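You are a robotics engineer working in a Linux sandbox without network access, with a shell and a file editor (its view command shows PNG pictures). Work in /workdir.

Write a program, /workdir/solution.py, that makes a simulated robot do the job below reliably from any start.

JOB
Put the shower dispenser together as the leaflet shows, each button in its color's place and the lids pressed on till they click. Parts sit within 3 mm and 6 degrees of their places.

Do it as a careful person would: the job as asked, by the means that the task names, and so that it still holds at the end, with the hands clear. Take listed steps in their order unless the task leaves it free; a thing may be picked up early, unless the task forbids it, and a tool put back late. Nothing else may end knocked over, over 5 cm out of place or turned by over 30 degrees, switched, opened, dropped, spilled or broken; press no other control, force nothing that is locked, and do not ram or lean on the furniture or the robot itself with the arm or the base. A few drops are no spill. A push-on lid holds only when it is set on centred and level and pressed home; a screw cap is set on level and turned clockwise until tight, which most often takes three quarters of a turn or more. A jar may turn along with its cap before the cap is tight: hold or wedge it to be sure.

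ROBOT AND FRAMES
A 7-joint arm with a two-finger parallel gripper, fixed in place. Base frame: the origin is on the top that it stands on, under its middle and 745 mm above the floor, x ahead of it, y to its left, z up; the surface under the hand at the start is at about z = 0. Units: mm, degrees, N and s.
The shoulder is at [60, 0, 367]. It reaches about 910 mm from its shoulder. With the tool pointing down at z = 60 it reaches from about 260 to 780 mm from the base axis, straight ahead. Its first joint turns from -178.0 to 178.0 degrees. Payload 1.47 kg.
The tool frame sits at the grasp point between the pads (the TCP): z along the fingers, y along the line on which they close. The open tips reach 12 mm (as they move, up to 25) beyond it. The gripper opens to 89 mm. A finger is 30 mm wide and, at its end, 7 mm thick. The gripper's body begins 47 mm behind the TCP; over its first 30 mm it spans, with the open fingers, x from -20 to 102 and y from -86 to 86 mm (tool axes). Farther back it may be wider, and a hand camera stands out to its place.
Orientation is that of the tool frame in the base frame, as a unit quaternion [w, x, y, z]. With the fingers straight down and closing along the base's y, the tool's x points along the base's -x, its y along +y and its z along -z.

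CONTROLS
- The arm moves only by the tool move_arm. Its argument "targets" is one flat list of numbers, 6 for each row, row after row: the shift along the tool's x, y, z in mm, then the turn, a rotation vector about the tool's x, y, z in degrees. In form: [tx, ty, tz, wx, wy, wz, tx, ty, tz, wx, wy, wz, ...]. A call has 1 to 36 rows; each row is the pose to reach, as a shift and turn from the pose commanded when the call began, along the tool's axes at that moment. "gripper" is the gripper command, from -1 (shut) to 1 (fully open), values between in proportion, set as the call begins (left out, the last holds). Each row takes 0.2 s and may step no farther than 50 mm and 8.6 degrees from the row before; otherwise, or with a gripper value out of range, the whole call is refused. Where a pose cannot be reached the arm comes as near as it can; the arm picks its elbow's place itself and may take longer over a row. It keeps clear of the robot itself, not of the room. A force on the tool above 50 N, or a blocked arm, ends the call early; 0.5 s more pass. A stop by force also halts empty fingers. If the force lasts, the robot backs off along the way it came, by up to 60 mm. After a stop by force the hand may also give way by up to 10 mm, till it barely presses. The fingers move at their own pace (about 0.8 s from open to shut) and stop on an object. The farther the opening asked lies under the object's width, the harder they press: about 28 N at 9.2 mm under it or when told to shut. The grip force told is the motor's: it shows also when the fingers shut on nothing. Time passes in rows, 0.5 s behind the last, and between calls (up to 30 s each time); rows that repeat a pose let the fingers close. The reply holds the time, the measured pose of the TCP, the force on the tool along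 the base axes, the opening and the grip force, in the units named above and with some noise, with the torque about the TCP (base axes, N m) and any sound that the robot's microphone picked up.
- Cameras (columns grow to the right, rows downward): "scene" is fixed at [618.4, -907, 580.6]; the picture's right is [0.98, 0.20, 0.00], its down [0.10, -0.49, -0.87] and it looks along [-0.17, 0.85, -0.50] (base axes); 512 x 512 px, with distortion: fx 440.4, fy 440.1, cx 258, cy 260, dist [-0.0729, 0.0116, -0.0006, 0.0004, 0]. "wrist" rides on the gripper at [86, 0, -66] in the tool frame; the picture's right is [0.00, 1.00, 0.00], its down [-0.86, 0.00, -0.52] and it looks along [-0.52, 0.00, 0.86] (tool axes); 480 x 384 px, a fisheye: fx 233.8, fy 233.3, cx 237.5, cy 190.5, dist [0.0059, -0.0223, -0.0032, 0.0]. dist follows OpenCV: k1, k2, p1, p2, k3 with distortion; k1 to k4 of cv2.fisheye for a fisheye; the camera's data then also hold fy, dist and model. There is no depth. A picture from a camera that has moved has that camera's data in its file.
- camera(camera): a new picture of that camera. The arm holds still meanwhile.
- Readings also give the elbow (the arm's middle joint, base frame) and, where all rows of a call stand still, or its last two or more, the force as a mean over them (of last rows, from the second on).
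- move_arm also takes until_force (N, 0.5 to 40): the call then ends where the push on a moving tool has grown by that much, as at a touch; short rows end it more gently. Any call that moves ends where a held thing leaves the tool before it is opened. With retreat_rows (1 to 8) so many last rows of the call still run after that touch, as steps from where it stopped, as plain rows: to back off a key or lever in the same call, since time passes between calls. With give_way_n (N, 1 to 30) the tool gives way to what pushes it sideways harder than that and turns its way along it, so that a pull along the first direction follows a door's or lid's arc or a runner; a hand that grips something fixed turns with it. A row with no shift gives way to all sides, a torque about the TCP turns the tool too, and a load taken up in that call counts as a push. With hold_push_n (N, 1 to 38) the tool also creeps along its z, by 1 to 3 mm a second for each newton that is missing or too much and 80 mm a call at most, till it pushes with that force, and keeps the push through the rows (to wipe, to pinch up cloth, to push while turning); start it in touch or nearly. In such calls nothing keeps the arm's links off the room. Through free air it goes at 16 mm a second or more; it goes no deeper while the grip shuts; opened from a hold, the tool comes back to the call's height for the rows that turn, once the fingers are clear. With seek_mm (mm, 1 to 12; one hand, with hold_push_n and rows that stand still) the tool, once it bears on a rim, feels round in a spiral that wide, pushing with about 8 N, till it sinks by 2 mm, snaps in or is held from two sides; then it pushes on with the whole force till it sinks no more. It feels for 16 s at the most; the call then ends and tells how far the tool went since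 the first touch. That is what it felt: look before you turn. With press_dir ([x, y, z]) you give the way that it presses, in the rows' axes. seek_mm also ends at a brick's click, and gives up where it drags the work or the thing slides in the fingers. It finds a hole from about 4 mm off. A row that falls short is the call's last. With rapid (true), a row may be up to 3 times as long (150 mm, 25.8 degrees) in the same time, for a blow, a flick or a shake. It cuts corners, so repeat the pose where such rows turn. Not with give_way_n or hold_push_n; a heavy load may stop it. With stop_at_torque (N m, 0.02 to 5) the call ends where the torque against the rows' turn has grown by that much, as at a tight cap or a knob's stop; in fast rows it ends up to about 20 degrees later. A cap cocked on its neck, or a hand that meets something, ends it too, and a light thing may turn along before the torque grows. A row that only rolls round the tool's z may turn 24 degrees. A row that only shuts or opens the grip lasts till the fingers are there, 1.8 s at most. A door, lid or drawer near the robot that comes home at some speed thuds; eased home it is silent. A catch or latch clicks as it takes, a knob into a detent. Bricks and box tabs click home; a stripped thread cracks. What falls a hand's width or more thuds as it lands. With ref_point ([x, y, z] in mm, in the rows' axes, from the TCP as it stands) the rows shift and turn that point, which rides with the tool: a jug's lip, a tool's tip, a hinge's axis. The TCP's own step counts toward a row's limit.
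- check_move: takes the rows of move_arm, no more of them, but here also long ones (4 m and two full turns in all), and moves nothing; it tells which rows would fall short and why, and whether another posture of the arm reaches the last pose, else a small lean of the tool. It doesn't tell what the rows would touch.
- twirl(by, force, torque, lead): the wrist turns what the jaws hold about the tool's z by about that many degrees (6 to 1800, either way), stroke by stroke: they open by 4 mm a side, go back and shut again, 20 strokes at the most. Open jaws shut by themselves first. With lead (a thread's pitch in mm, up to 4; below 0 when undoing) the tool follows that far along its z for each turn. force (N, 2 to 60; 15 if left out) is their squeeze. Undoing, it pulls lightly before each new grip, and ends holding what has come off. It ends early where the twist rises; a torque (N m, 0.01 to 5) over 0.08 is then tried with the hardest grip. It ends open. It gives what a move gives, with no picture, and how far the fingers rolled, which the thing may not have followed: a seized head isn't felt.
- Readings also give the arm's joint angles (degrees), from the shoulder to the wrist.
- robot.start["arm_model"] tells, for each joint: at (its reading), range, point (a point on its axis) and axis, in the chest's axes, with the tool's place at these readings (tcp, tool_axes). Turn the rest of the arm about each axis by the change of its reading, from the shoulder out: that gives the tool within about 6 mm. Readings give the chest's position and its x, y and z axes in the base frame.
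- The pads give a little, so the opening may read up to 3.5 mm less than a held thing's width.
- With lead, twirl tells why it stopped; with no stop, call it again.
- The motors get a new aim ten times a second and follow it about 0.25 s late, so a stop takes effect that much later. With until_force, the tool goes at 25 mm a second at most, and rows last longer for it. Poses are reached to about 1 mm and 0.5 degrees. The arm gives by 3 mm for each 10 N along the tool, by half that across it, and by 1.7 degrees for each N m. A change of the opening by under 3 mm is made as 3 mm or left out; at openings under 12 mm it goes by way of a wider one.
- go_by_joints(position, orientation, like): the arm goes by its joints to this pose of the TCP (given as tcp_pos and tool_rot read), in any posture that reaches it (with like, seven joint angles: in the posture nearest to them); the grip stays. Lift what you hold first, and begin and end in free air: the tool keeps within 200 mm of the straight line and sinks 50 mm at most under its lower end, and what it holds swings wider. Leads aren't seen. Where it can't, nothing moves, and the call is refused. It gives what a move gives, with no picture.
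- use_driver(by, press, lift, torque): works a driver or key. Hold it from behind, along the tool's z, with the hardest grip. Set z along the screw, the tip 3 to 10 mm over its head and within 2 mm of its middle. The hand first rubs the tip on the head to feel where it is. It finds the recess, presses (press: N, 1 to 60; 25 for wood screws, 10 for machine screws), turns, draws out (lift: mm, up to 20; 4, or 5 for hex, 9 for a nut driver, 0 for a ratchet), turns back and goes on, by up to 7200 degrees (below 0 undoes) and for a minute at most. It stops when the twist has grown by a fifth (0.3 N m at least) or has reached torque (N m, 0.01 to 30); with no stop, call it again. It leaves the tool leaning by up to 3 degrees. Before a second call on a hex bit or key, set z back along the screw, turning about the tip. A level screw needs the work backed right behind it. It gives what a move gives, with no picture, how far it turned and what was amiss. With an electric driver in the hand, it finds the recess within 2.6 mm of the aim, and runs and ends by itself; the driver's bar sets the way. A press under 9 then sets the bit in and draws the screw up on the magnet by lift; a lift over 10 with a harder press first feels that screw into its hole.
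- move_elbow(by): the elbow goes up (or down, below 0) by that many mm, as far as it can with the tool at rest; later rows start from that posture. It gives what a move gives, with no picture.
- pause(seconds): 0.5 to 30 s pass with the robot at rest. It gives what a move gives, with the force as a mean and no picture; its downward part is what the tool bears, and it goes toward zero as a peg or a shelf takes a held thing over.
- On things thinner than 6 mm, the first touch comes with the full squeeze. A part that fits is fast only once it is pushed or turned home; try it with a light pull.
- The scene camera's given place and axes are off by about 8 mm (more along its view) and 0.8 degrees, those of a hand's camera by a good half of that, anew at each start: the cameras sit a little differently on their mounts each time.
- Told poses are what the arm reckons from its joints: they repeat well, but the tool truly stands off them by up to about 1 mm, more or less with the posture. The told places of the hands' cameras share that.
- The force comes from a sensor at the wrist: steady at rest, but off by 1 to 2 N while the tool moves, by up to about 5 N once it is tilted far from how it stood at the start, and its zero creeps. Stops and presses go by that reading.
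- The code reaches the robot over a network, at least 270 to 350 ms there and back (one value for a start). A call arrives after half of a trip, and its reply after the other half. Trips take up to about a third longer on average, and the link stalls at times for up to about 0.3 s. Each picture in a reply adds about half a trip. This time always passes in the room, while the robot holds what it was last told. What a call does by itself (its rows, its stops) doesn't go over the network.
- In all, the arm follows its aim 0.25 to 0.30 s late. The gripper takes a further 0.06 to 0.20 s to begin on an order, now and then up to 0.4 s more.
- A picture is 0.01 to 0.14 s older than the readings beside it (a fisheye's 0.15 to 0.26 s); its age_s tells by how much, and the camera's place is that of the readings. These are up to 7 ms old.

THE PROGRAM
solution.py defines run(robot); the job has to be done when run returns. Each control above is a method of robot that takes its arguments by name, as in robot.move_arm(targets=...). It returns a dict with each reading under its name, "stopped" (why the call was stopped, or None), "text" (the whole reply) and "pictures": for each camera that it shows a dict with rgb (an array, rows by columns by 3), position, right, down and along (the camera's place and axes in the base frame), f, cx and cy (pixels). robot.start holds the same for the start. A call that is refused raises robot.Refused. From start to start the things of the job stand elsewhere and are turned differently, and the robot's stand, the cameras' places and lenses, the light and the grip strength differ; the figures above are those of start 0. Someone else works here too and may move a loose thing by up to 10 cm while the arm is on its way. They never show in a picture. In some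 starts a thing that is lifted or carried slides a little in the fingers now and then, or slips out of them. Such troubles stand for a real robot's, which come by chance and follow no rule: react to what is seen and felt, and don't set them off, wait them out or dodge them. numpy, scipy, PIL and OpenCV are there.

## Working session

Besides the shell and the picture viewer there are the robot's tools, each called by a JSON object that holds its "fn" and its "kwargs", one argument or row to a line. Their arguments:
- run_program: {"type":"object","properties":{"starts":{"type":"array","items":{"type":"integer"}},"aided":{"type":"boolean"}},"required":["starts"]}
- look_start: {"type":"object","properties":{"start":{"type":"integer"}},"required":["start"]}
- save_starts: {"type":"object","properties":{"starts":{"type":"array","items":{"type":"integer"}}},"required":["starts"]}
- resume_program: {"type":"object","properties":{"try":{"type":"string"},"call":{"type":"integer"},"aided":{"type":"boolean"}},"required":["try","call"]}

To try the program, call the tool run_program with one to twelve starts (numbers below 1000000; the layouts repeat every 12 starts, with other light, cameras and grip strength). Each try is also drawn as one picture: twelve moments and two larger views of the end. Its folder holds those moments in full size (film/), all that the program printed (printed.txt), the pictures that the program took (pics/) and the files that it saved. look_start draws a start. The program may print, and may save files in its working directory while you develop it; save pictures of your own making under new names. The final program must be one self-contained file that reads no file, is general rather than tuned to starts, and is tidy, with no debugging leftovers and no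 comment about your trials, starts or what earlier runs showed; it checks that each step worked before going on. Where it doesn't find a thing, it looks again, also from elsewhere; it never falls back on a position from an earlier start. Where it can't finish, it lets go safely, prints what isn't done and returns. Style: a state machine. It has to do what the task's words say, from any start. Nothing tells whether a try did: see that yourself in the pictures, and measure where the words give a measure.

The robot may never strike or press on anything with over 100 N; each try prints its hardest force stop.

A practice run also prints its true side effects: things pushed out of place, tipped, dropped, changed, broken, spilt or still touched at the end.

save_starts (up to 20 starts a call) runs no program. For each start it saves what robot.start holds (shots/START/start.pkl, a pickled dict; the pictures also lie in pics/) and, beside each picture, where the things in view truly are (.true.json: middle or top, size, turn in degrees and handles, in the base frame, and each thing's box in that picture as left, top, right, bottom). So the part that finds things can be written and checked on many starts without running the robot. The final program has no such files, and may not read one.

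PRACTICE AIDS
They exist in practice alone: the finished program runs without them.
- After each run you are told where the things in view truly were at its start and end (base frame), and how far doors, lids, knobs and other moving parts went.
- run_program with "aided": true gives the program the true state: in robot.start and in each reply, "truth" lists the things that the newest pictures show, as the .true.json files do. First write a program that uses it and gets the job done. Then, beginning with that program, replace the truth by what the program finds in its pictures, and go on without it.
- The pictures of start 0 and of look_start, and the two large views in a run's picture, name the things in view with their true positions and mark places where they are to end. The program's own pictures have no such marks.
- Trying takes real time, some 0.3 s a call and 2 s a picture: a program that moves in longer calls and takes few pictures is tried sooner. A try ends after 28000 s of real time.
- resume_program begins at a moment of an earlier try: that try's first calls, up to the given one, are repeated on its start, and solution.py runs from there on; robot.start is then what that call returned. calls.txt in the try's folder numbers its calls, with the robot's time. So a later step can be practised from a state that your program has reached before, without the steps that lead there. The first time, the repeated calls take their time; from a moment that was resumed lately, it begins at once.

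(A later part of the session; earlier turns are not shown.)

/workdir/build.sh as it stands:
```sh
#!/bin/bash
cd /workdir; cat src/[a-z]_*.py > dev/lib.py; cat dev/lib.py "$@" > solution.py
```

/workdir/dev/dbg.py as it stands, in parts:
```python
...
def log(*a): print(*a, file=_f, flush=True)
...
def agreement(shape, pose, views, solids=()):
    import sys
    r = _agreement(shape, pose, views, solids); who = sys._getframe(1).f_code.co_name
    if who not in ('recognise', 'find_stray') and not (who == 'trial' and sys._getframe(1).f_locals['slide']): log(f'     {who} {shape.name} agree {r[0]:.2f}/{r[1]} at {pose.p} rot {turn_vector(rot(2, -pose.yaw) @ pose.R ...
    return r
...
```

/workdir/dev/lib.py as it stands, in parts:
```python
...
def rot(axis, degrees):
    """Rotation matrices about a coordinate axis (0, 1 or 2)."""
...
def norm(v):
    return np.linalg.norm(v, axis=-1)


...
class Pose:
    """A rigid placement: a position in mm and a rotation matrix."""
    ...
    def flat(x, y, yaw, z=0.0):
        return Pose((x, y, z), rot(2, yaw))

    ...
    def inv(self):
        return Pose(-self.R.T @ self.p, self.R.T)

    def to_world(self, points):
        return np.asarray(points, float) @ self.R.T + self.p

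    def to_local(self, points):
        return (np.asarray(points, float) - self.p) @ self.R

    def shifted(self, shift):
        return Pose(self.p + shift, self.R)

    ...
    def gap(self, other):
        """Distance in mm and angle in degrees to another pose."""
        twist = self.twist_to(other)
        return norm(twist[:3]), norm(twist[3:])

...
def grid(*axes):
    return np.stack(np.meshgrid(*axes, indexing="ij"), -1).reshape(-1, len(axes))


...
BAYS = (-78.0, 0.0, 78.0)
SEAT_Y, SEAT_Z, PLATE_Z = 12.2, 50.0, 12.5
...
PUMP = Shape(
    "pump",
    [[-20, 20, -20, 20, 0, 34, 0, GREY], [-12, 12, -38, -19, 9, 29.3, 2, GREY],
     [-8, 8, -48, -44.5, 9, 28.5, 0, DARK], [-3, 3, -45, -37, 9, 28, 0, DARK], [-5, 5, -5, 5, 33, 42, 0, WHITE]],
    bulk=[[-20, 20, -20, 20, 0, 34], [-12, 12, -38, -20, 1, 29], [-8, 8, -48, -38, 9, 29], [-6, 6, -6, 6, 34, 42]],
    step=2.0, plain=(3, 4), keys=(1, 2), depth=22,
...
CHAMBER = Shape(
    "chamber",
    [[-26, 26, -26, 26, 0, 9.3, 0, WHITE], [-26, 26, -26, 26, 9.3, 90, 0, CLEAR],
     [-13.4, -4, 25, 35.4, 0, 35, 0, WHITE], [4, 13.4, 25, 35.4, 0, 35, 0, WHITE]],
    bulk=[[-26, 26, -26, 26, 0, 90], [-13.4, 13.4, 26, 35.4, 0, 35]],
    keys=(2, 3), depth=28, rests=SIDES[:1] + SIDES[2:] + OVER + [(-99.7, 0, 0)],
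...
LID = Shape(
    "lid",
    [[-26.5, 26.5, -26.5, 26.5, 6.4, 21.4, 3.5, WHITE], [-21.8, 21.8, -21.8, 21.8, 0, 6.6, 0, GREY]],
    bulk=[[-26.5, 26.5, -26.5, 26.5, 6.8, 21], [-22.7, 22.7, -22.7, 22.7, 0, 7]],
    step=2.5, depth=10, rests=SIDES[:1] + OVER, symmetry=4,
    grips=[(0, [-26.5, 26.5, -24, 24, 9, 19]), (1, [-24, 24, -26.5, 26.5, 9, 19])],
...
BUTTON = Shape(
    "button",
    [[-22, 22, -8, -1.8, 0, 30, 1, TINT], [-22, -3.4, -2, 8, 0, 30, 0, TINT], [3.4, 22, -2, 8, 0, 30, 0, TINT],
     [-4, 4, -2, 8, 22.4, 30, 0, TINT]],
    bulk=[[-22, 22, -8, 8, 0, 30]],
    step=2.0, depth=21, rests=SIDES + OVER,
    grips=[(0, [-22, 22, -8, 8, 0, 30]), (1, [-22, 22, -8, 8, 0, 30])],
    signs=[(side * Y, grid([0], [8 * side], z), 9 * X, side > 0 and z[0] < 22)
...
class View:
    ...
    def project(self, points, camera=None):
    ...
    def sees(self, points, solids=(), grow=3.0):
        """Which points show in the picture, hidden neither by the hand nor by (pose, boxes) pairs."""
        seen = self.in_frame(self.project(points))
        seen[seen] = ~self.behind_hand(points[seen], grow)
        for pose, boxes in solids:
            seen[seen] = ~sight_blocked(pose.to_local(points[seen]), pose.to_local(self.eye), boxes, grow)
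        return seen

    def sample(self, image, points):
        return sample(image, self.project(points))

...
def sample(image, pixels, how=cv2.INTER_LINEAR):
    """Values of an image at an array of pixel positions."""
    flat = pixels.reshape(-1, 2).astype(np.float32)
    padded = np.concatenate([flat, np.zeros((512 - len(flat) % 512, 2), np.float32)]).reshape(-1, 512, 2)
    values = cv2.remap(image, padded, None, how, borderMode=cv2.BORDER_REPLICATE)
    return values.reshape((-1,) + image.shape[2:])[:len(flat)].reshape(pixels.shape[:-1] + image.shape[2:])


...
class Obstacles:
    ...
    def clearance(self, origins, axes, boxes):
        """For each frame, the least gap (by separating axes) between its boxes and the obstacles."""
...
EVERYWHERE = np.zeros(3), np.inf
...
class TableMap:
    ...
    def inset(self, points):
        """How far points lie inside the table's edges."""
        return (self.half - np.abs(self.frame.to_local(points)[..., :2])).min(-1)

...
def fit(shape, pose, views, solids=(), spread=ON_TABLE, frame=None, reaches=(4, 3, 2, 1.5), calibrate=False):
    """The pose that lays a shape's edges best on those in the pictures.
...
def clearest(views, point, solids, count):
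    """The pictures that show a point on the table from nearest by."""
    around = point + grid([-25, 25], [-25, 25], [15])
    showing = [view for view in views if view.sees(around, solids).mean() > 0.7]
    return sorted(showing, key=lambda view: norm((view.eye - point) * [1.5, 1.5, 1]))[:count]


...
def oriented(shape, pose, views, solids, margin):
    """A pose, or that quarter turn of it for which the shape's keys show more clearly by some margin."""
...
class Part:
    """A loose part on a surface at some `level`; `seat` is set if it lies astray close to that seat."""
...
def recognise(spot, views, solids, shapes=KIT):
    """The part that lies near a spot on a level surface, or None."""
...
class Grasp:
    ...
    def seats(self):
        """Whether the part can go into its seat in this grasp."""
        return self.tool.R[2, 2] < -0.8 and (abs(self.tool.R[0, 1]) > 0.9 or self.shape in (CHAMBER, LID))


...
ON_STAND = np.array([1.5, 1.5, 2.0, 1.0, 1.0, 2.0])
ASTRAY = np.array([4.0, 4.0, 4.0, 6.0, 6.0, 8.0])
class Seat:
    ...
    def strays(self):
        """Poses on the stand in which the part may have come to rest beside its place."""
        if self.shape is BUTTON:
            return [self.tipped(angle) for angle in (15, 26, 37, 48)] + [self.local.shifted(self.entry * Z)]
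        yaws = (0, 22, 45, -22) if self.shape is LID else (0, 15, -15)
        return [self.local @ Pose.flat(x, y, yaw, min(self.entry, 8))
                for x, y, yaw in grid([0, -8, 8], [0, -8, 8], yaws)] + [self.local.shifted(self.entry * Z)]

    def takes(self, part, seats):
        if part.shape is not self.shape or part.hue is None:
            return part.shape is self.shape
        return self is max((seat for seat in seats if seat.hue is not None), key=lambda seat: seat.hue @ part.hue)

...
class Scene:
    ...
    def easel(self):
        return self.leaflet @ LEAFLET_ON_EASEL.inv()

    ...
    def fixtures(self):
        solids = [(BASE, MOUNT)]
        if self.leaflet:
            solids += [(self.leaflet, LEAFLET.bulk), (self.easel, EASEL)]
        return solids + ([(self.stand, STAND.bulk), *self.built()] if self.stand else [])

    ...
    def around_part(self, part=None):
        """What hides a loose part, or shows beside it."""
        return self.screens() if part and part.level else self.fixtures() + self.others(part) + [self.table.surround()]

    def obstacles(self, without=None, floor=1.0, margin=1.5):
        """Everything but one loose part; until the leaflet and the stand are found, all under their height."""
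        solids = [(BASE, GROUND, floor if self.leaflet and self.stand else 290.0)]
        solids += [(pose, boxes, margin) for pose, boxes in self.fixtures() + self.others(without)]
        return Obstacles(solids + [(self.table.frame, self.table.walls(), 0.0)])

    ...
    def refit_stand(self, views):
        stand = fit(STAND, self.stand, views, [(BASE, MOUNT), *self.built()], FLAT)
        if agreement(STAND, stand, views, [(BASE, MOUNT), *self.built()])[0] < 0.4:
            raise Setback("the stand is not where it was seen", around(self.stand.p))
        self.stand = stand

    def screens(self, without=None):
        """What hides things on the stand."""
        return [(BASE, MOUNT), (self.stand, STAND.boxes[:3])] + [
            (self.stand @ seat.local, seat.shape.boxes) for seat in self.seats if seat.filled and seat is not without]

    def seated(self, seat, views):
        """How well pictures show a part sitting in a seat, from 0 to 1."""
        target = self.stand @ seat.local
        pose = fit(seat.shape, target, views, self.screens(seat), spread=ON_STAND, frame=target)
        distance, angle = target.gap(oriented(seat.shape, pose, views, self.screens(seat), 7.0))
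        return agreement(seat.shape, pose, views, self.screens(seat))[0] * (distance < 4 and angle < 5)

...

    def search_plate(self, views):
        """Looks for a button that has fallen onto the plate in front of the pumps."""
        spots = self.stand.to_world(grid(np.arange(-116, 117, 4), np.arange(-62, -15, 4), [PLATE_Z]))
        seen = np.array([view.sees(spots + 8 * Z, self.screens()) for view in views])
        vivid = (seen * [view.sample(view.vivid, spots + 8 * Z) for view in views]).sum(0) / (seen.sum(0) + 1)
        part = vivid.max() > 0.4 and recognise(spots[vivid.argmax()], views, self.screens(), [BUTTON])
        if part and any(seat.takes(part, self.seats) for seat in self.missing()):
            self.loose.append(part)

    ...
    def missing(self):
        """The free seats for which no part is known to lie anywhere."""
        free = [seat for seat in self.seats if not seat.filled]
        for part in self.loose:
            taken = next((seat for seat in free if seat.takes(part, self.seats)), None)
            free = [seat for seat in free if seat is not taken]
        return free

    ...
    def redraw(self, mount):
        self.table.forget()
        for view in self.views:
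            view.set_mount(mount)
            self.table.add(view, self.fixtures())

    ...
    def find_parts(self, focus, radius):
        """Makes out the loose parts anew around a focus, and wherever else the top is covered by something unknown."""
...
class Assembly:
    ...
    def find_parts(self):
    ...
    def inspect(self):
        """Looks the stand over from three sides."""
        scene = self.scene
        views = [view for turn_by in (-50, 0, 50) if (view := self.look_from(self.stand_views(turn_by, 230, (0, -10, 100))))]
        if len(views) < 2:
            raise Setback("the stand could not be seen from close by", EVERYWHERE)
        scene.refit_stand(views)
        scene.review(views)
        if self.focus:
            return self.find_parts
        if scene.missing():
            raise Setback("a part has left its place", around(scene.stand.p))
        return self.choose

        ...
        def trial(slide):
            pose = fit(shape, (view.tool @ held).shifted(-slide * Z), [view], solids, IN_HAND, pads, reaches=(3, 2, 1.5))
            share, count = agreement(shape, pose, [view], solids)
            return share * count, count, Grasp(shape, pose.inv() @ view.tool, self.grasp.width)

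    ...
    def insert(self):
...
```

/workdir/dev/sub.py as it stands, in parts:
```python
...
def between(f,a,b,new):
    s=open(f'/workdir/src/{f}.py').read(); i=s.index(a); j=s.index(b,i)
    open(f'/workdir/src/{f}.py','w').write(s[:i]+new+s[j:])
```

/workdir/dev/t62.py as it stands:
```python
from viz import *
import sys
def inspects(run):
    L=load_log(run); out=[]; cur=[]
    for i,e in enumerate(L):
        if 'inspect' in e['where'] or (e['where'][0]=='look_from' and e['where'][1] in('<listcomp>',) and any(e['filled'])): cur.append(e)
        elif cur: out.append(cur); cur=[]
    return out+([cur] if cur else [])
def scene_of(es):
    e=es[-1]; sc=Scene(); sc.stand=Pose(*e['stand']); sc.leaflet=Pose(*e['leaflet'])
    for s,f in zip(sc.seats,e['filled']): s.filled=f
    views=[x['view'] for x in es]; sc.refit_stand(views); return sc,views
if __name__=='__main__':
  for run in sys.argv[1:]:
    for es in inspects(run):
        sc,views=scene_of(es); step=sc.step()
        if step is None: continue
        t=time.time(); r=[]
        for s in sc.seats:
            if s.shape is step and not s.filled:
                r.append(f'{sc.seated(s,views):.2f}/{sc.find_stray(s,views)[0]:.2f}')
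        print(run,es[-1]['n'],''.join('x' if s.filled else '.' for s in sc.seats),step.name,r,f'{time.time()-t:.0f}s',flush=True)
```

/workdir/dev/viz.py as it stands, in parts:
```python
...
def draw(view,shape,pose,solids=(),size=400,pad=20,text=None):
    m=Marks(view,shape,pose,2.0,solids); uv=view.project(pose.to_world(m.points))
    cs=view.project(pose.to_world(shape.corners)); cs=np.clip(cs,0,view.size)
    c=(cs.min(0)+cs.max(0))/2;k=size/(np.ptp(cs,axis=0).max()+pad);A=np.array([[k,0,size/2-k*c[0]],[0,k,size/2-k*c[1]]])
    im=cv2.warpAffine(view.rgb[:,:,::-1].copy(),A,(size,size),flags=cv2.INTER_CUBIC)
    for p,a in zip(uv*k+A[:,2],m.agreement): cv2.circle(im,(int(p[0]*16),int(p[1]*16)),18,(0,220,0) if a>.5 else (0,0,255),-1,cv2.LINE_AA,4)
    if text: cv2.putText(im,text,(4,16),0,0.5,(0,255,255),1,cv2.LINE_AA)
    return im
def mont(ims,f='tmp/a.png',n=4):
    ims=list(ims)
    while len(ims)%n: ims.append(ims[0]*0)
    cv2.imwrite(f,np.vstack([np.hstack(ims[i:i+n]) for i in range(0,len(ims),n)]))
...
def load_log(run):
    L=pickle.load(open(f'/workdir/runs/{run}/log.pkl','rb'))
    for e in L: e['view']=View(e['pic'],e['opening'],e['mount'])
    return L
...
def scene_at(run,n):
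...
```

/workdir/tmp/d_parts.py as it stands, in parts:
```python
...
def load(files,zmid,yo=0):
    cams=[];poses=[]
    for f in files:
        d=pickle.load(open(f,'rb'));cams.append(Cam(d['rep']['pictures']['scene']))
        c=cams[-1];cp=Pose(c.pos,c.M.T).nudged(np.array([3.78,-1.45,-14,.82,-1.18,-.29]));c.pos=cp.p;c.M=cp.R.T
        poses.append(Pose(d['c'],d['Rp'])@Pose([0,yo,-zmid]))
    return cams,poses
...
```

```bash
cd /workdir; export OMP_NUM_THREADS=1; cat > dev/t63.py <<'E'
from t62 import *
P=grid(np.linspace(-19,19,9),np.linspace(-19,19,9),[21])
def rough(pose,views,solids):
    r=[]
    for v in views:
        pts=pose.to_world(P); s=v.sees(pts,solids)
        if s.mean()<.5: continue
        b=np.log(v.sample(v.smooth,pts[s])+8).mean(1); r.append(b.std())
    return np.round(r,3)
for run in sys.argv[1:]:
    for es in inspects(run):
        if sum(es[-1]['filled'])<9: continue
        sc,views=scene_of(es)
        print(run,''.join('x' if s.filled else '.' for s in sc.seats[9:]),*[np.array2string(rough(sc.stand@s.local,views,sc.screens(s)),precision=3) for s in sc.seats[9:]],flush=True)
E
cd dev; python3 t63.py 034_start43 034_start45 034_start48 032_start36 035_start9 034_start49 034_start50 032_start37 032_start40 032_start41 032_start42 032_start39 030_start46 030_start47
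```

```text
034_start43 ... [0.316] [0.223 0.164 0.395] [0.369]
034_start43 xxx [0.044] [0.005 0.006 0.128] [0.019]
034_start45 ... [0.32  0.138] [0.263 0.144 0.251] [0.641 0.313]
034_start45 xxx [0.039 0.002] [0.025 0.01  0.009] [0.013 0.033]
034_start48 ... [0.296 0.356] [0.226 0.349 0.263] [0.575 0.282]
034_start48 xxx [0.071 0.002] [0.024 0.048 0.032] [0.001 0.071]
032_start36 ... [0.248 0.298] [0.187 0.341 0.192] [0.412 0.278]
032_start36 xxx [0.113 0.002] [0.055 0.055 0.044] [0.016 0.102]
035_start9 ... [0.248] [0.215 0.117 0.229] [0.245]
035_start9 ... [0.258] [0.005 0.006 0.012] [0.248]
035_start9 ... [0.253] [0.002 0.005 0.004] [0.25]
035_start9 ... [0.256] [0.01  0.007 0.009] [0.245]
035_start9 ... [0.255] [0.003 0.014 0.011] [0.247]
035_start9 ... [0.272] [0.002 0.008 0.004] [0.246]
035_start9 .xx [0.282] [0.002 0.006 0.002] [0.013]
035_start9 xxx [0.041] [0.014 0.006 0.013] [0.031]
034_start49 ... [0.257] [0.291 0.216 0.301] [0.347]
034_start49 xxx [0.076] [0.056 0.032 0.13 ] [0.043]
034_start50 ... [0.195] [0.192 0.08  0.246] [0.294]
034_start50 xxx [0.171] [0.095 0.094 0.061] [0.083]
032_start37 ... [0.28] [0.328 0.251 0.323] [0.369]
032_start37 xxx [0.028] [0.031 0.014 0.073] [0.037]
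032_start40 ... [0.373 0.203 0.282] [0.166 0.37  0.288] [0.147 0.249 0.31 ]
032_start40 xxx [0.04  0.021 0.008] [0.074 0.054 0.113] [0.007 0.027 0.042]
032_start41 ... [0.573] [0.318 0.522 0.587] [0.532]
032_start41 xxx [0.028] [0.084 0.016 0.092] [0.038]
032_start42 ... [0.361] [0.454 0.325 0.379] [0.422]
032_start42 xxx [0.034] [0.082 0.01  0.011] [0.051]
032_start39 ... [0.22  0.294] [0.15  0.264 0.376] [0.112 0.34 ]
032_start39 xxx [0.036 0.062] [0.009 0.094 0.124] [0.003 0.026]
030_start46 ... [0.302 0.318] [0.312 0.178 0.29 ] [0.123 0.296]
030_start46 xxx [0.017 0.039] [0.001 0.001 0.087] [0.001 0.013]
030_start47 ... [0.311] [0.199 0.381 0.269] [0.317]
030_start47 xxx [0.033] [0.027 0.026 0.022] [0.017]
```

```bash
cd /workdir; export OMP_NUM_THREADS=1; cat > dev/t64.py <<'E'
from t62 import *
ims=[]
for run,k in (('035_start4',2),('035_start0',1),('035_start5',-1)):
    es=inspects(run)[k]; sc,views=scene_of(es)
    for s in sc.seats: s.hue=np.array([1.,0]) if s.shape is BUTTON else None
    spots = sc.stand.to_world(grid(np.arange(-116, 117, 4), np.arange(-62, -15, 4), [PLATE_Z]))
    seen = np.array([view.sees(spots + 8 * Z, sc.screens()) for view in views])
    vivid = (seen * [view.sample(view.vivid, spots + 8 * Z) for view in views]).sum(0) / (seen.sum(0) + 1)
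    spot=spots[vivid.argmax()]; part=recognise(spot, views, sc.screens(), [BUTTON])
    print(run,es[-1]['n'],vivid.max(),sc.stand.to_local(spot),part and (sc.stand.to_local(part.spot),part.pose.R[2]))
    for v in views: ims.append(draw(v,CHAMBER,sc.stand@Pose((0,-35,0)),size=420,pad=60))
mont(ims,'/workdir/tmp/a.png',n=3)
E
cd dev; python3 t64.py; grep -n "parts\|SETB" ../runs/035_start4/log.txt | cut -c1-330 | tail -14
```

```text
035_start4 234 0.0 [-116.   -62.    12.5] None
035_start0 255 0.6450386047363281 [ -0.  -58.   12.5] None
035_start5 1010 0.6666666666666666 [-16.  -46.   12.5] None
800:     parts [('button', 507, 24, 150, [-0.0, -1.0, -0.0]), ('lid', 757, -267, 31), ('chamber', 718, -127, -67), ('chamber', 479, -174, -4), ('chamber', 579, -31, 75), ('lid', 473, -404, 72), ('lid', 384, -310, 53)] missing 1
803:     parts [('button', 507, 24, 150, [-0.0, -1.0, -0.0]), ('lid', 757, -267, 31), ('chamber', 718, -127, -67), ('chamber', 479, -174, -4), ('chamber', 580, -31, 75), ('lid', 473, -404, 72), ('lid', 384, -310, 53)] missing 1
807:     parts [('button', 507, 24, 150, [-0.0, -1.0, -0.0]), ('lid', 757, -267, 31), ('chamber', 718, -127, -67), ('chamber', 479, -174, -4), ('chamber', 580, -31, 75), ('lid', 473, -404, 72), ('lid', 384, -310, 53)] missing 1
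811:     parts [('button', 507, 24, 150, [-0.0, -1.0, -0.0]), ('lid', 757, -267, 31), ('chamber', 718, -127, -67), ('chamber', 580, -31, 75), ('chamber', 479, -174, -4), ('lid', 474, -403, 72), ('lid', 384, -310, 53)] missing 1
815:     parts [('button', 507, 24, 150, [-0.0, -1.0, -0.0]), ('lid', 757, -267, 31), ('chamber', 718, -127, -67), ('chamber', 580, -31, 75), ('chamber', 479, -174, -4), ('lid', 474, -403, 72), ('lid', 384, -310, 53)] missing 1
818:     parts [('button', 507, 24, 150, [-0.0, -1.0, -0.0]), ('lid', 757, -267, 31), ('chamber', 718, -127, -67), ('chamber', 580, -31, 75), ('chamber', 479, -174, -4), ('lid', 474, -403, 72), ('lid', 384, -310, 53)] missing 1
821:     parts [('button', 507, 24, 150, [-0.0, -1.0, -0.0]), ('lid', 757, -267, 31), ('chamber', 718, -127, -67), ('chamber', 580, -31, 75), ('chamber', 479, -174, -4), ('lid', 474, -403, 72), ('lid', 384, -310, 53)] missing 1
824:SETBACK no button was found within reach
858:find_parts t=2441 button right button
859:     parts [('button', 507, 24, 150, [-0.0, -1.0, -0.0]), ('chamber', 719, -127, -67), ('lid', 757, -267, 30), ('chamber', 579, -31, 75), ('lid', 473, -405, 72), ('chamber', 479, -174, -4), ('lid', 384, -310, 53)] missing 1
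863:     parts [('button', 507, 24, 150, [-0.0, -1.0, -0.0]), ('chamber', 719, -127, -67), ('lid', 757, -267, 30), ('chamber', 579, -31, 75), ('lid', 473, -405, 72), ('chamber', 479, -174, -4), ('lid', 384, -310, 53)] missing 1
871:     parts [('button', 507, 24, 150, [-0.0, -1.0, -0.0]), ('chamber', 719, -127, -67), ('lid', 757, -267, 30), ('chamber', 579, -31, 75), ('chamber', 479, -174, -4), ('lid', 473, -405, 72), ('lid', 384, -310, 53)] missing 1
876:     parts [('button', 507, 24, 150, [-0.0, -1.0, -0.0]), ('lid', 757, -267, 31), ('chamber', 719, -127, -67), ('chamber', 580, -32, 75), ('chamber', 479, -174, -4), ('lid', 473, -405, 72), ('lid', 384, -310, 53)] missing 1
880:     parts [('button', 507, 24, 150, [-0.0, -1.0, -0.0]), ('lid', 757, -267, 31), ('chamber', 719, -127, -67), ('chamber', 580, -32, 75), ('chamber', 479, -174, -4), ('lid', 473, -405, 72), ('lid', 384, -310, 53)] missing 1
```

View /workdir/tmp/a.png

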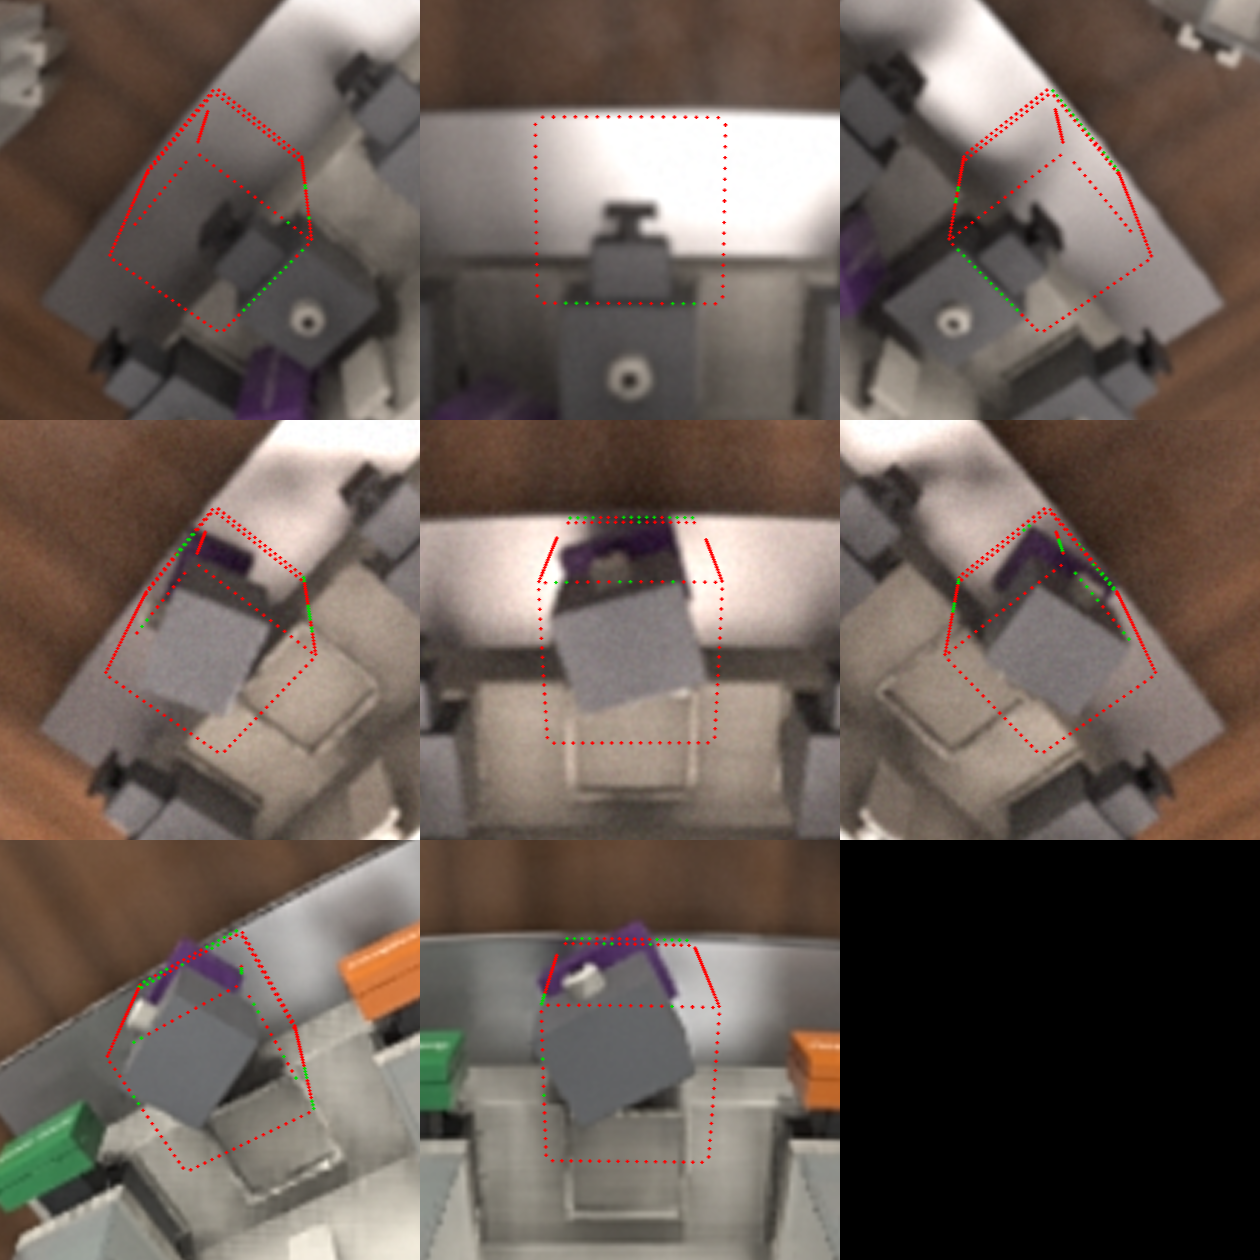

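```bash
cd /workdir; grep -n -B12 "SETBACK no button" runs/035_start4/log.txt | cut -c1-200 | sed -n 1,30p; grep -n "state" runs/035_start4/log.txt | tail -8
```

```text
578-   #393 1239s move_arm  -> [539.3  88.3  88.7] F[ 0.5 -0.4  1.3] w44.1 
579-ease_back t=1239 button right button
580-   #394 1240s move_arm  -> [538.6  88.9  88.9] F[ 0.9 -0.9  1.3] w44.1 
581-   #395 1242s move_arm  -> [537.9  89.6  89.3] F[ 1.3 -2.   1.7] w44.1 
582-   #396 1243s move_arm  -> [538.7  88.9  89. ] F[ 0.8 -0.7  1.1] w44.1 
583-   #397 1245s move_arm {'gripper': 0.34983127109111356} -> [538.7  88.8  89. ] F[ 0.9 -0.9  1. ] w59.8 
584-   #398 1247s move_arm  -> [538.   88.9 166.8] F[ 0.7 -0.7  0.6] w59.8 
585-verify t=1247 button right button
586-   #399 look 97 ['verify', 'run']
587-     seated button agree 0.81/85 at [536.9  92.1  56.9] rot [ 1.7 -0.1] yaw 45.8
588-   state 399
589-choose t=1247 button right button
590:SETBACK no button was found within reach
--
648-   #435 1488s go_by_joints  -> [455.8 396.4 367.7] F[ 0.8 -1.   0.7] w88.9  q [133, -24, -82, 123, -45, 35, 31]
649-   #436 look 112 ['look_from', 'overview']
650-     parts [('button', 507, 24, 150, [-0.0, -1.0, -0.0]), ('lid', 756, -267, 30), ('chamber', 718, -127, -67), ('chamber', 579, -31, 74), ('chamber', 479, -174, -4), ('lid', 474, -403, 72), ('lid'
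651-   #437 1520s go_by_joints  -> [543.7 280.3 367.6] F[ 0.9 -0.9  0.9] w88.9  q [119, -30, -82, 122, -51, 38, 34]
652-   #438 look 113 ['look_from', 'overview']
653-     parts [('button', 507, 24, 150, [-0.0, -1.0, -0.0]), ('lid', 756, -267, 31), ('chamber', 718, -127, -67), ('chamber', 579, -31, 74), ('chamber', 479, -174, -4), ('lid', 474, -403, 72), ('lid'
654-   #439 1554s go_by_joints  -> [424.7  41.5 420. ] F[ 0.8 -0.9  0.4] w88.9  q [50, -53, -40, 143, -22, 58, 15]
655-   #440 1556s go_by_joints  -> [251.8 -51.6 378.7] F[ 1.3 -0.8  0.7] w88.9  q [-14, -80, 0, 163, 0, 79, 0]
656-   #441 look 114 ['look_from', 'overview']
657-     parts [('button', 507, 24, 150, [-0.0, -1.0, -0.0]), ('lid', 756, -267, 31), ('chamber', 718, -127, -67), ('chamber', 579, -31, 74), ('chamber', 479, -174, -4), ('lid', 474, -403, 72), ('lid'
658-   state 441
659-choose t=1556 button right button
660:SETBACK no button was found within reach
--
738-     parts [('button', 507, 24, 150, [-0.0, -1.0, -0.0]), ('chamber', 580, -31, 76), ('chamber', 718, -127, -67), ('chamber', 480, -174, -3), ('lid', 756, -266, 31), ('lid', 384, -311, 53), ('lid'
739-   #495 1981s go_by_joints  -> [  43.8 -281.2  333.9] F[0.7 0.3 1.1] w88.9  q [-108, -37, 18, 146, 2, 72, -6]
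386:   state 264
394:   state 269
523:   state 353
531:   state 358
588:   state 399
658:   state 441
748:   state 501
822:   state 548
```

```bash
cd /workdir; export OMP_NUM_THREADS=1; cp -r src dev/src_035; python3 - <<'E'
import sys; sys.path.insert(0,'dev'); from sub import *
sub('b_shapes',"grips=[(0, [-22, 22, -8, 8, 0, 30]), (1, [-22, 22, -8, 8, 0, 30])],","grips=[(axis, [-22, 22, -8, 8, 0, 30]) for axis in range(3)],")
between('j_scene','        yaws = (0, 22, 45, -22)','    def takes','''        yaws = (0, 22, 45, -22) if self.shape is LID else (0, 15, -15)
        poses = [self.local @ Pose.flat(x, y, yaw, min(self.entry, 8)) for x, y, yaw in grid([0, -8, 8], [0, -8, 8], yaws)]
        if self.shape is PUMP:
            nose_down = Pose((0, 21, PLATE_Z + 54.5), rot(0, 90))
            poses += [Pose.flat(BAYS[self.bay] + x, -45, yaw) @ nose_down for x, yaw in grid([0, -8, 8], range(-36, 37, 18))]
        return poses + [self.local.shifted(self.entry * Z)]

''')
between('j_scene','    def seated(','    def search_plate','''    def shows(self, seat, pose, views):
        """How well pictures show the part of a seat at some pose, from 0 to 1. A lid has to hide what is under it."""
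        share = agreement(seat.shape, pose, views, self.screens(seat))[0]
        if seat.shape is LID:
            top = pose.to_world(grid(np.linspace(-19, 19, 9), np.linspace(-19, 19, 9), [21]))
            unevenness = [view.sample(view.chroma, top[seen])[:, 2].std() for view in views
                          if (seen := view.sees(top, self.screens(seat))).mean() > 0.5]
            share -= 1.5 * np.clip(np.mean(unevenness or [0]) - 0.1, 0, 0.2)
        return share

    def seated(self, seat, views):
        """How well pictures show a part sitting in a seat."""
        target = self.stand @ seat.local
        pose = fit(seat.shape, target, views, self.screens(seat), spread=ON_STAND, frame=target)
        distance, angle = target.gap(oriented(seat.shape, pose, views, self.screens(seat), 7.0))
        return self.shows(seat, pose, views) * (distance < 4 and angle < 5)

    def occupant(self, seat, views):
        """How well pictures show the part of a seat there, and that part if it lies beside its place."""
        best = (self.seated(seat, views), None)
        least = max(best[0] + 0.1, 0.47)
        for pose in [self.stand @ local for local in seat.strays() if best[0] < 0.5]:
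            pose = fit(seat.shape, pose, views, self.screens(seat), spread=ASTRAY, frame=pose, reaches=(6, 4, 3, 2, 1.5))
            pose = oriented(seat.shape, pose, views, self.screens(seat), 7.0)
            share = self.shows(seat, pose, views)
            if share > max(least, best[0]) and max((self.stand @ seat.local).gap(pose)) > 4:
                best = share, Part(seat.shape, pose, SEAT_Z, seat)
        return best

    def review(self, views):
        """Brings up to date which seats are filled and what lies astray on the stand."""
        self.loose = [part for part in self.loose if not part.level]
        step = self.step()
        free = [seat for seat in self.seats if seat.shape is step and not seat.filled]
        for seat in reversed(self.seats):
            covers = [other for other in self.seats if other.filled and other.shape is CHAMBER]
            covers += [part.seat for part in self.loose if part.seat]
            if seat.filled and not (seat.shape is PUMP and any(other.bay == seat.bay for other in covers)):
                share, stray = self.occupant(seat, views)
                seat.filled = not stray and share > 0.38
                seat.clicked &= seat.filled
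                self.loose += [stray] if stray else []
        sought = sum(seat.shape is step for seat in self.missing())
        found = sorted([(*self.occupant(seat, views), seat) for seat in free if sought], key=lambda trial: -trial[0])
        for share, stray, seat in found[:sought]:
            seat.filled = not stray and share > 0.47
            self.loose += [stray] if stray else []
        if any(seat.shape is BUTTON for seat in self.missing()):
            self.search_plate(views)

''')
sub('k_job','''        scene.refit_stand(views)
        scene.review(views)
''','''        scene.refit_stand(views)
        if self.focus:
            scene.find_parts(*self.focus)
        scene.review(views)
''')
s=open('dev/dbg.py').read().replace("('recognise', 'find_stray')","('recognise',) and not (who == 'shows' and sys._getframe(2).f_code.co_name == 'occupant')").replace("log(f'     {who} {shape.name}","log(f'     {who.replace(\"shows\", \"seated\")} {shape.name}")
open('dev/dbg.py','w').write(s)
E
./build.sh dev/dbg.py; cat > dev/t65.py <<'E'
from t62 import *
for a in sys.argv[1:]:
    run,ks=a.split(':'); I=inspects(run.replace('_','_start'))
    for k in map(int,ks.split(',')):
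        es=I[k]; sc,views=scene_of(es); step=sc.step(); out=[]
        for s in sc.seats:
            if s.shape is PUMP and not sc.seats[6+s.bay].filled or s.shape is not PUMP and s.filled or s.shape is step:
                share,stray=sc.occupant(s,views)
                out.append(f"{s.shape.name[0]}{s.bay}{'x' if s.filled else '.'} {share:.2f}"+(f" {sc.stand.to_local(stray.pose.to_world(s.shape.middle)).round()} tilt {np.degrees(np.arccos(stray.pose.R[2,2])):.0f} yaw {(sc.stand.inv()@stray.pose).yaw:.0f}" if stray else ''))
        print(run,k,es[-1]['n'],' | '.join(out),flush=True)
E
cd dev; (timeout 550 python3 t65.py 035_0:1,2 035_9:4,5,6,-2 > ../tmp/o1.txt 2>&1 &) ; timeout 550 python3 t65.py 035_5:4,6,9 035_8:5,6 > ../tmp/o2.txt 2>&1; sleep 15; cat ../tmp/o1.txt ../tmp/o2.txt; grep TRUTH ../runs/035_start8/log.txt | head -8
```

```text
035_0 1 255 p0x 0.69 | p1x 0.61 [  2. -42.  52.] tilt 90 yaw 16 | p2x 0.69 | b0. 0.23 | b1. 0.20 | b2. 0.21
035_0 2 268 p0x 0.67 | p1. 0.63 [  1. -42.  53.] tilt 90 yaw 16 | p2x 0.67
035_9 4 605 b0x 0.81 | b1x 0.78 | b2x 0.77 | c0x 0.73 | c1x 0.53 | c2x 0.71 | l0. 0.21 | l1. 0.82 | l2. 0.05
035_9 5 620 b0x 0.83 | b1x 0.75 | b2x 0.77 | c0x 0.71 | c1x 0.54 | c2x 0.71 | l0. 0.08 | l1. 0.84 | l2. 0.24
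035_9 6 641 b0x 0.80 | b1x 0.78 | b2x 0.78 | c0x 0.70 | c1x 0.53 | c2x 0.71 | l0. 0.22 | l1. 0.85 | l2. 0.24
035_9 -2 789 b0x 0.79 | b1x 0.74 | b2x 0.73 | c0x 0.66 | c1x 0.68 | c2x 0.68 | l0. 0.83 [-84.  26. 185.] tilt 2 yaw -4 | l1x 0.74 | l2x 0.83
035_5 4 421 p0x 0.78 | p1x 0.86 | p2x 0.39 | b0x 0.92 | b1x 0.86 | b2x 0.80 [ 81. -41.  46.] tilt 49 yaw 5 | c0. 0.25 | c1. 0.19 | c2. 0.15
035_5 6 605 p1x 0.64 [  6. -47.  53.] tilt 90 yaw 28 | b0x 0.93 | b1x 0.20 | b2x 0.87 | c0x 0.83 | c1. 0.06 | c2x 0.77
035_5 9 779 p0x 0.54 | p1. 0.73 [  7. -47.  52.] tilt 92 yaw 29 | p2x 0.60 | b0x 0.92 | b2x 0.88 | c0x 0.79 | c2x 0.77
035_8 5 481 p0x 0.68 | p1x 0.40 | p2x 0.70 | b0x 0.86 | b1x 0.86 | b2x 0.89 | c0. 0.28 | c1. 0.23 | c2. 0.14
035_8 6 610 p0x 0.51 [-72. -44.  54.] tilt 88 yaw -23 | p1x 0.76 [ -3. -48.  54.] tilt 90 yaw -28 | b0x 0.20 | b1x 0.15 | b2x 0.92 | c0. 0.22 | c1. 0.26 | c2x 0.76
     TRUTH pump [ -3.8 -47.2  53. ] yaw -28 tilt 90
     TRUTH orange button [-79.6 -41.4  20. ] yaw -24 tilt 90
     TRUTH purple button [ -3.9 -49.2  20. ] yaw -26 tilt 90
     TRUTH pump [-78.5 -39.4  53. ] yaw -25 tilt 90
     TRUTH pump [ -3.6 -47.2  53. ] yaw -28 tilt 90
     TRUTH orange button [-79.4 -41.4  20. ] yaw -24 tilt 90
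     TRUTH purple button [ -3.7 -49.2  20. ] yaw -26 tilt 90
     TRUTH pump [-78.3 -39.4  53. ] yaw -25 tilt 90
```

```bash
cd /workdir; grep -n "state\|SETB" runs/035_start0/log.txt | sed -n 10,22p; cat dev/tw_39.py; grep -n "state\|SETB" runs/035_start4/log.txt | tail -9; grep -n "'button', 130\|missing 1" runs/035_start5/log.txt | head -3 | cut -c1-400; sed -n 1,60p runs/035_start5/log.txt | cut -c1-150
```

```text
240:   state 175
298:   state 212
305:   state 216
330:SETBACK the button slipped out of the fingers
423:   state 292
425:SETBACK no pump was found within reach
502:   state 349
504:SETBACK no pump was found within reach
575:   state 402
577:SETBACK no pump was found within reach
648:   state 455
650:SETBACK no pump was found within reach
721:   state 508
def tweak(job):
    restore(job, '032_start39', 499); job.begin = job.inspect
531:   state 358
588:   state 399
590:SETBACK no button was found within reach
658:   state 441
660:SETBACK no button was found within reach
748:   state 501
750:SETBACK no button was found within reach
822:   state 548
824:SETBACK no button was found within reach
43:     parts [('lid', 453, 3, 38), ('chamber', 570, 507, -50), ('chamber', 544, 363, -61), ('chamber', 594, 222, -141), ('lid', 357, 54, 81), ('lid', 419, 193, 48), ('pump', -95, 281, 150), ('pump', -184, 305, 11), ('pump', 230, 107, 8), ('button', -299, 285, -24), ('button', 165, 398, -95)] missing 1
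46:     parts [('chamber', 570, 507, -50), ('chamber', 544, 363, -61), ('chamber', 594, 222, -141), ('lid', 453, 3, 38), ('lid', 357, 54, 81), ('lid', 419, 193, 48), ('pump', -95, 281, 150), ('pump', -184, 305, 11), ('pump', 230, 106, 8), ('button', -299, 285, -24), ('button', 165, 398, -95)] missing 1
49:     parts [('chamber', 570, 507, -50), ('chamber', 544, 363, -61), ('chamber', 594, 222, -141), ('lid', 357, 54, 81), ('lid', 454, 3, 38), ('lid', 419, 193, 48), ('pump', -95, 281, 150), ('pump', -184, 305, 11), ('pump', 230, 106, 8), ('button', -299, 285, -24), ('button', 165, 398, -95)] missing 1
   #1 2s move_arm {'gripper': 1.0} -> [410.1 335.4 360.6] F[-0.4  0.1 -0.7] w88.9 
survey t=2  
   #2 6s go_by_joints  -> [415.2 205.3 368.2] F[ 0.1 -0.5  0.5] w88.9  q [62, -38, -30, 151, -34, 36, 25]
   #3 look 0 ['look_from', 'overview']
   #4 9s go_by_joints  -> [129.2 259.4 379.7] F[ 0.2 -0.4  0.4] w88.9  q [74, -61, 1, 158, 1, 65, -1]
   #5 look 1 ['look_from', 'overview']
   #6 11s go_by_joints  -> [ 59.5 198.1 380. ] F[-0.1 -0.1  0.3] w88.9  q [88, -80, 1, 163, 2, 80, -2]
   #7 look 2 ['look_from', 'overview']
   #8 15s go_by_joints  -> [ 69.3 181.  452.5] F[-0.4  0.7 -0.2] w88.9  q [82, -85, -13, 155, 9, 85, -4]
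   #9 16s go_by_joints  -> [-60.1  72.9 556.3] F[-0.4  0.1 -0.3] w88.9  q [100, -94, 2, 140, 23, 96, -9]
   #10 18s go_by_joints  -> [-149.9   64.7  514.5] F[-0.5  0.6 -1.1] w88.9  q [111, -89, 17, 144, 30, 88, -10]
   #11 20s go_by_joints  -> [-208.9   -0.2  378.7] F[-1.   0.1 -0.4] w88.9  q [155, -64, 17, 157, 21, 69, -20]
   #12 look 3 ['look_from', 'overview']
   #13 27s go_by_joints  -> [-196.9  -48.4  646.7] F[-1.5  0.3 -1.1] w88.9  q [175, -46, 26, 110, 156, -62, -156]
   #14 33s go_by_joints  -> [ 43.6 -40.2 945.8] F[-4.7 -0.2 -1.3] w88.9  q [16, -54, -27, 122, 135, 123, -22]
   #15 34s go_by_joints  -> [317.2  92.  884.2] F[-3.4 -0.2 -0.5] w88.9  q [25, -34, -31, 116, 109, 101, -21]
   #16 36s go_by_joints  -> [517.4 181.8 678.6] F[-1.1 -0.3  0.5] w88.9  q [32, -14, -34, 109, 83, 80, -20]
   #17 38s go_by_joints  -> [634.3 183.3 472.5] F[ 0.  -0.1  0.4] w88.9  q [39, 6, -36, 102, 55, 58, -19]
   #18 40s go_by_joints  -> [717.6 175.4 368.5] F[-0.6 -0.1  0.2] w88.9  q [49, 25, -40, 96, 27, 36, -17]
   #19 look 4 ['look_from', 'overview']
   #20 46s go_by_joints  -> [ 603.5 -247.3  379. ] F[ 0.   0.2 -0.1] w88.9  q [1, 8, -29, 108, 20, 43, -13]
   #21 48s go_by_joints  -> [ 292.8 -448.7  401.5] F[-0.8 -0.3  0. ] w88.9  q [-46, -9, -20, 120, 12, 50, -8]
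   #22 50s go_by_joints  -> [  14.6 -419.4  346. ] F[-0.5  0.2 -0.1] w88.9  q [-88, -16, -11, 132, 5, 56, -4]
   #23 52s go_by_joints  -> [ -65.9 -389.7  354.8] F[-0.7  0.5 -0.7] w88.9  q [-105, -18, -5, 132, 4, 58, -3]
   #24 54s go_by_joints  -> [-131.   -52.1  379.3] F[-0.3  0.2 -0.9] w88.9  q [-155, -81, -5, 162, -8, 80, 9]
   #25 look 5 ['look_from', 'overview']
     find_leaflet leaflet agree 0.76/335 at [-47.8 445.    3.2] rot [-30.   -0.2] yaw 1.6
     find_stand stand agree 0.74/1172 at [288.1 301.3  -0. ] rot [0. 0.] yaw 87.6
     find_stand stand agree 0.25/1222 at [288.7 304.4   0. ] rot [-0. -0.] yaw -92.9
calibrate t=54  
   #26 64s go_by_joints  -> [  63.5 -245.4  233.7] F[ 0.2  0.3 -0.2] w88.9  q [-87, -25, 4, 156, -6, 64, 61]
   #27 66s go_by_joints  -> [342.6 -90.5 211.7] F[ 0.1  0.1 -0.6] w88.9  q [-18, -18, 2, 154, -3, 51, 102]
   #28 69s go_by_joints  -> [276.9 268.4 189.9] F[-0.2  0.  -0.4] w88.9  q [50, -10, 1, 153, 0, 37, 143]
   #29 look 6 ['look_from', 'calibrate']
   #30 73s go_by_joints  -> [311.3 299.7 190.1] F[-0.7 -0.1 -0.4] w88.9  q [73, -2, -23, 144, -1, 37, 53]
   #31 look 7 ['look_from', 'calibrate']
   #32 76s go_by_joints  -> [280.1 333.9 190.3] F[ 0.4 -0.2 -0.6] w88.9  q [141, 1, -84, 142, 2, 38, -32]
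   #33 look 8 ['look_from', 'calibrate']
   #34 80s go_by_joints  -> [246.  302.3 190.5] F[ 0.   0.2 -0.3] w88.9  q [70, -8, -12, 151, -3, 37, -118]
   #35 look 9 ['look_from', 'calibrate']
     calibrate stand agree 0.76/1161 at [288.  300.9   0. ] rot [0. 0.] yaw 87.7
find_parts t=80  
     parts [('lid', 453, 3, 38), ('chamber', 570, 507, -50), ('chamber', 544, 363, -61), ('chamber', 594, 222, -141), ('lid', 357, 54, 81), ('lid', 41
   #36 104s go_by_joints  -> [293.  134.  379.4] F[ 0.  -0.5  0.4] w88.9  q [29, -60, 0, 158, 1, 65, -1]
   #37 look 10 ['look_from', 'overview']
     parts [('chamber', 570, 507, -50), ('chamber', 544, 363, -61), ('chamber', 594, 222, -141), ('lid', 453, 3, 38), ('lid', 357, 54, 81), ('lid', 41
   #38 122s go_by_joints  -> [319.9 -70.1 379.5] F[-0.3  0.   0.2] w88.9  q [-15, -60, 0, 158, 0, 65, 0]
   #39 look 11 ['look_from', 'overview']
     parts [('chamber', 570, 507, -50), ('chamber', 544, 363, -61), ('chamber', 594, 222, -141), ('lid', 357, 54, 81), ('lid', 454, 3, 38), ('lid', 41
   #40 143s go_by_joints  -> [354.8 320.2 353. ] F[-0.3 -0.2 -0.3] w88.9  q [46, -15, 8, 132, -20, 54, 13]
   #41 145s go_by_joints  -> [-66.  568.1 313.6] F[ 0.5 -0.3  0.6] w88.9  q [62, 16, 47, 110, -34, 47, 21]
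   #42 146s go_by_joints  -> [-201.1  579.7  323.1] F[-0.2  0.5  0.6] w88.9  q [73, 25, 49, 101, -38, 44, 24]
   #43 148s go_by_joints  -> [-279.3  589.3  368.2] F[0.  0.2 0. ] w88.9  q [72, 33, 59, 95, -44, 41, 26]
   #44 look 12 ['look_from', 'overview']
     parts [('chamber', 570, 507, -50), ('chamber', 544, 363, -61), ('chamber', 594, 222, -141), ('lid', 357, 54, 81), ('lid', 454, 3, 38), ('lid', 41
   #45 170s go_by_joints  -> [-220.4  485.7  368.1] F[-0.3  0.1 -0.1] w88.9  q [33, 40, 99, 120, -62, 47, 41]
   #46 look 13 ['look_from', 'overview']
     parts [('chamber', 570, 507, -50), ('chamber', 544, 363, -61), ('chamber', 594, 222, -141), ('lid', 357, 54, 81), ('lid', 454, 3, 38), ('lid', 41
   #47 192s go_by_joints  -> [205.4 541.  368.1] F[ 0.  -0.6  0.3] w88.9  q [-17, 26, 98, 123, -46, 36, 32]
   #48 look 14 ['look_from', 'overview']
```

```bash
cd /workdir; export OMP_NUM_THREADS=1; cat > dev/t66.py <<'E'
from viz import *
import lib
run='035_start5'; L=load_log(run); St=pickle.load(open(f'/workdir/runs/{run}/states.pkl','rb')); n=min(St); sc=scene_at(run,n)
es=[e for e in L if e['n']<=n]; sc.views=[e['view'] for e in es]; sc.redraw(St[n]['mount']); t=sc.table
spot=np.array([130.,315,0]); c=norm(t.points-spot).argmin(); print('covered',t.covered[c],'looks',t.looks[c],'inset',t.inset(spot), 'easel',sc.easel.to_local(spot))
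near=norm(t.points-spot)<35; print((t.covered[near]>.5).sum())
solids=sc.around_part(); vs=clearest(sc.views,spot,solids,3); print(len(vs),[v.eye for v in vs])
p=recognise(spot,vs,solids); print(p and (p.shape.name,p.spot,p.pose.yaw,p.hue,[s.hue for s in sc.seats[3:6]],[q.hue for q in sc.loose]))
if p: print(sc.obstacles(floor=-50).clearance(p.pose.p[None], p.pose.R[None], p.shape.bulk))
rec=lib.recognise
def r(spot,*a):
    t0=time.time(); p=rec(spot,*a); print('  try',spot,p and p.shape.name,f'{time.time()-t0:.1f}'); return p
lib.recognise=r
sc.find_parts(*EVERYWHERE)
mont([draw(v,CHAMBER,Pose(spot),size=400,pad=60) for v in vs],'/workdir/tmp/a.png',n=3)
E
cd dev; python3 t66.py
```

```text
covered 0.0 looks 6.0 inset 345.0 easel [ 178.32 -134.81   -0.28]
5
3 [array([159.68, 301.95, 264.02]), array([279.95, 420.73, 263.62]), array([277.37, 181.97, 263.61])]
('button', array([130.04, 315.44,   0.  ]), np.float64(147.67059409828713), array([ 0.99, -0.17]), [array([1.  , 0.04]), array([-0.33,  0.94]), array([-0.29, -0.96])], [None, None, None, None, None, None, None, None, None, array([-0.27,  0.96]), array([-0.29, -0.96])])
[49.87]
  try [570. 505.   0.] chamber 2.1
  try [545. 365.   0.] chamber 2.2
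  try [590. 225.   0.] chamber 2.1
  try [360.  50.   0.] lid 1.9
  try [455.   0.   0.] lid 2.0
  try [420. 190.   0.] lid 1.8
  try [-100.  275.    0.] pump 2.4
  try [-185.  315.    0.] pump 2.8
  try [230. 115.   0.] pump 2.5
  try [-310.  290.    0.] button 1.3
  try [165. 405.   0.] button 0.8
  try [110.  -5.   0.] None 0.0
```

```bash
cd /workdir; export OMP_NUM_THREADS=1; cat > dev/t67.py <<'E'
from viz import *
run='035_start5'; L=load_log(run); St=pickle.load(open(f'/workdir/runs/{run}/states.pkl','rb')); n=min(St); sc=scene_at(run,n)
es=[e for e in L if e['n']<=n]; sc.views=[e['view'] for e in es]; sc.redraw(St[n]['mount']); t=sc.table
spot=np.array([130.,315,2]); ims=[]
for e in es:
    v=e['view']; slant=norm(spot[:2]-v.eye[:2])/v.eye[2]
    if slant<1.2 and v.sees(spot[None],sc.fixtures())[0]:
        f=v.sample(cv2.dilate(v.foreign,np.ones((3,3))),spot[None])[0]; print(e['n'],v.eye,f'{slant:.2f} {f:.2f}',v.project(spot)); ims.append(draw(v,BUTTON,Pose.flat(130,315,148),size=380,pad=90,text=f"{e['n']} {f:.2f}"))
mont(ims,'/workdir/tmp/a.png',n=3)
E
cd dev; python3 t67.py
```

```text
5 [140.3  318.65 476.66] 0.02 0.84 [231.87 139.67]
7 [ 56.03 258.94 476.57] 0.19 1.00 [273.71 110.06]
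29 [277.37 181.97 263.61] 0.75 1.00 [349.97 170.86]
33 [279.95 420.73 263.62] 0.70 1.00 [126.34 159.71]
35 [159.68 301.95 264.02] 0.12 0.00 [249.14  37.55]
37 [343.45 167.64 476.78] 0.54 1.00 [132.28 189.43]
```

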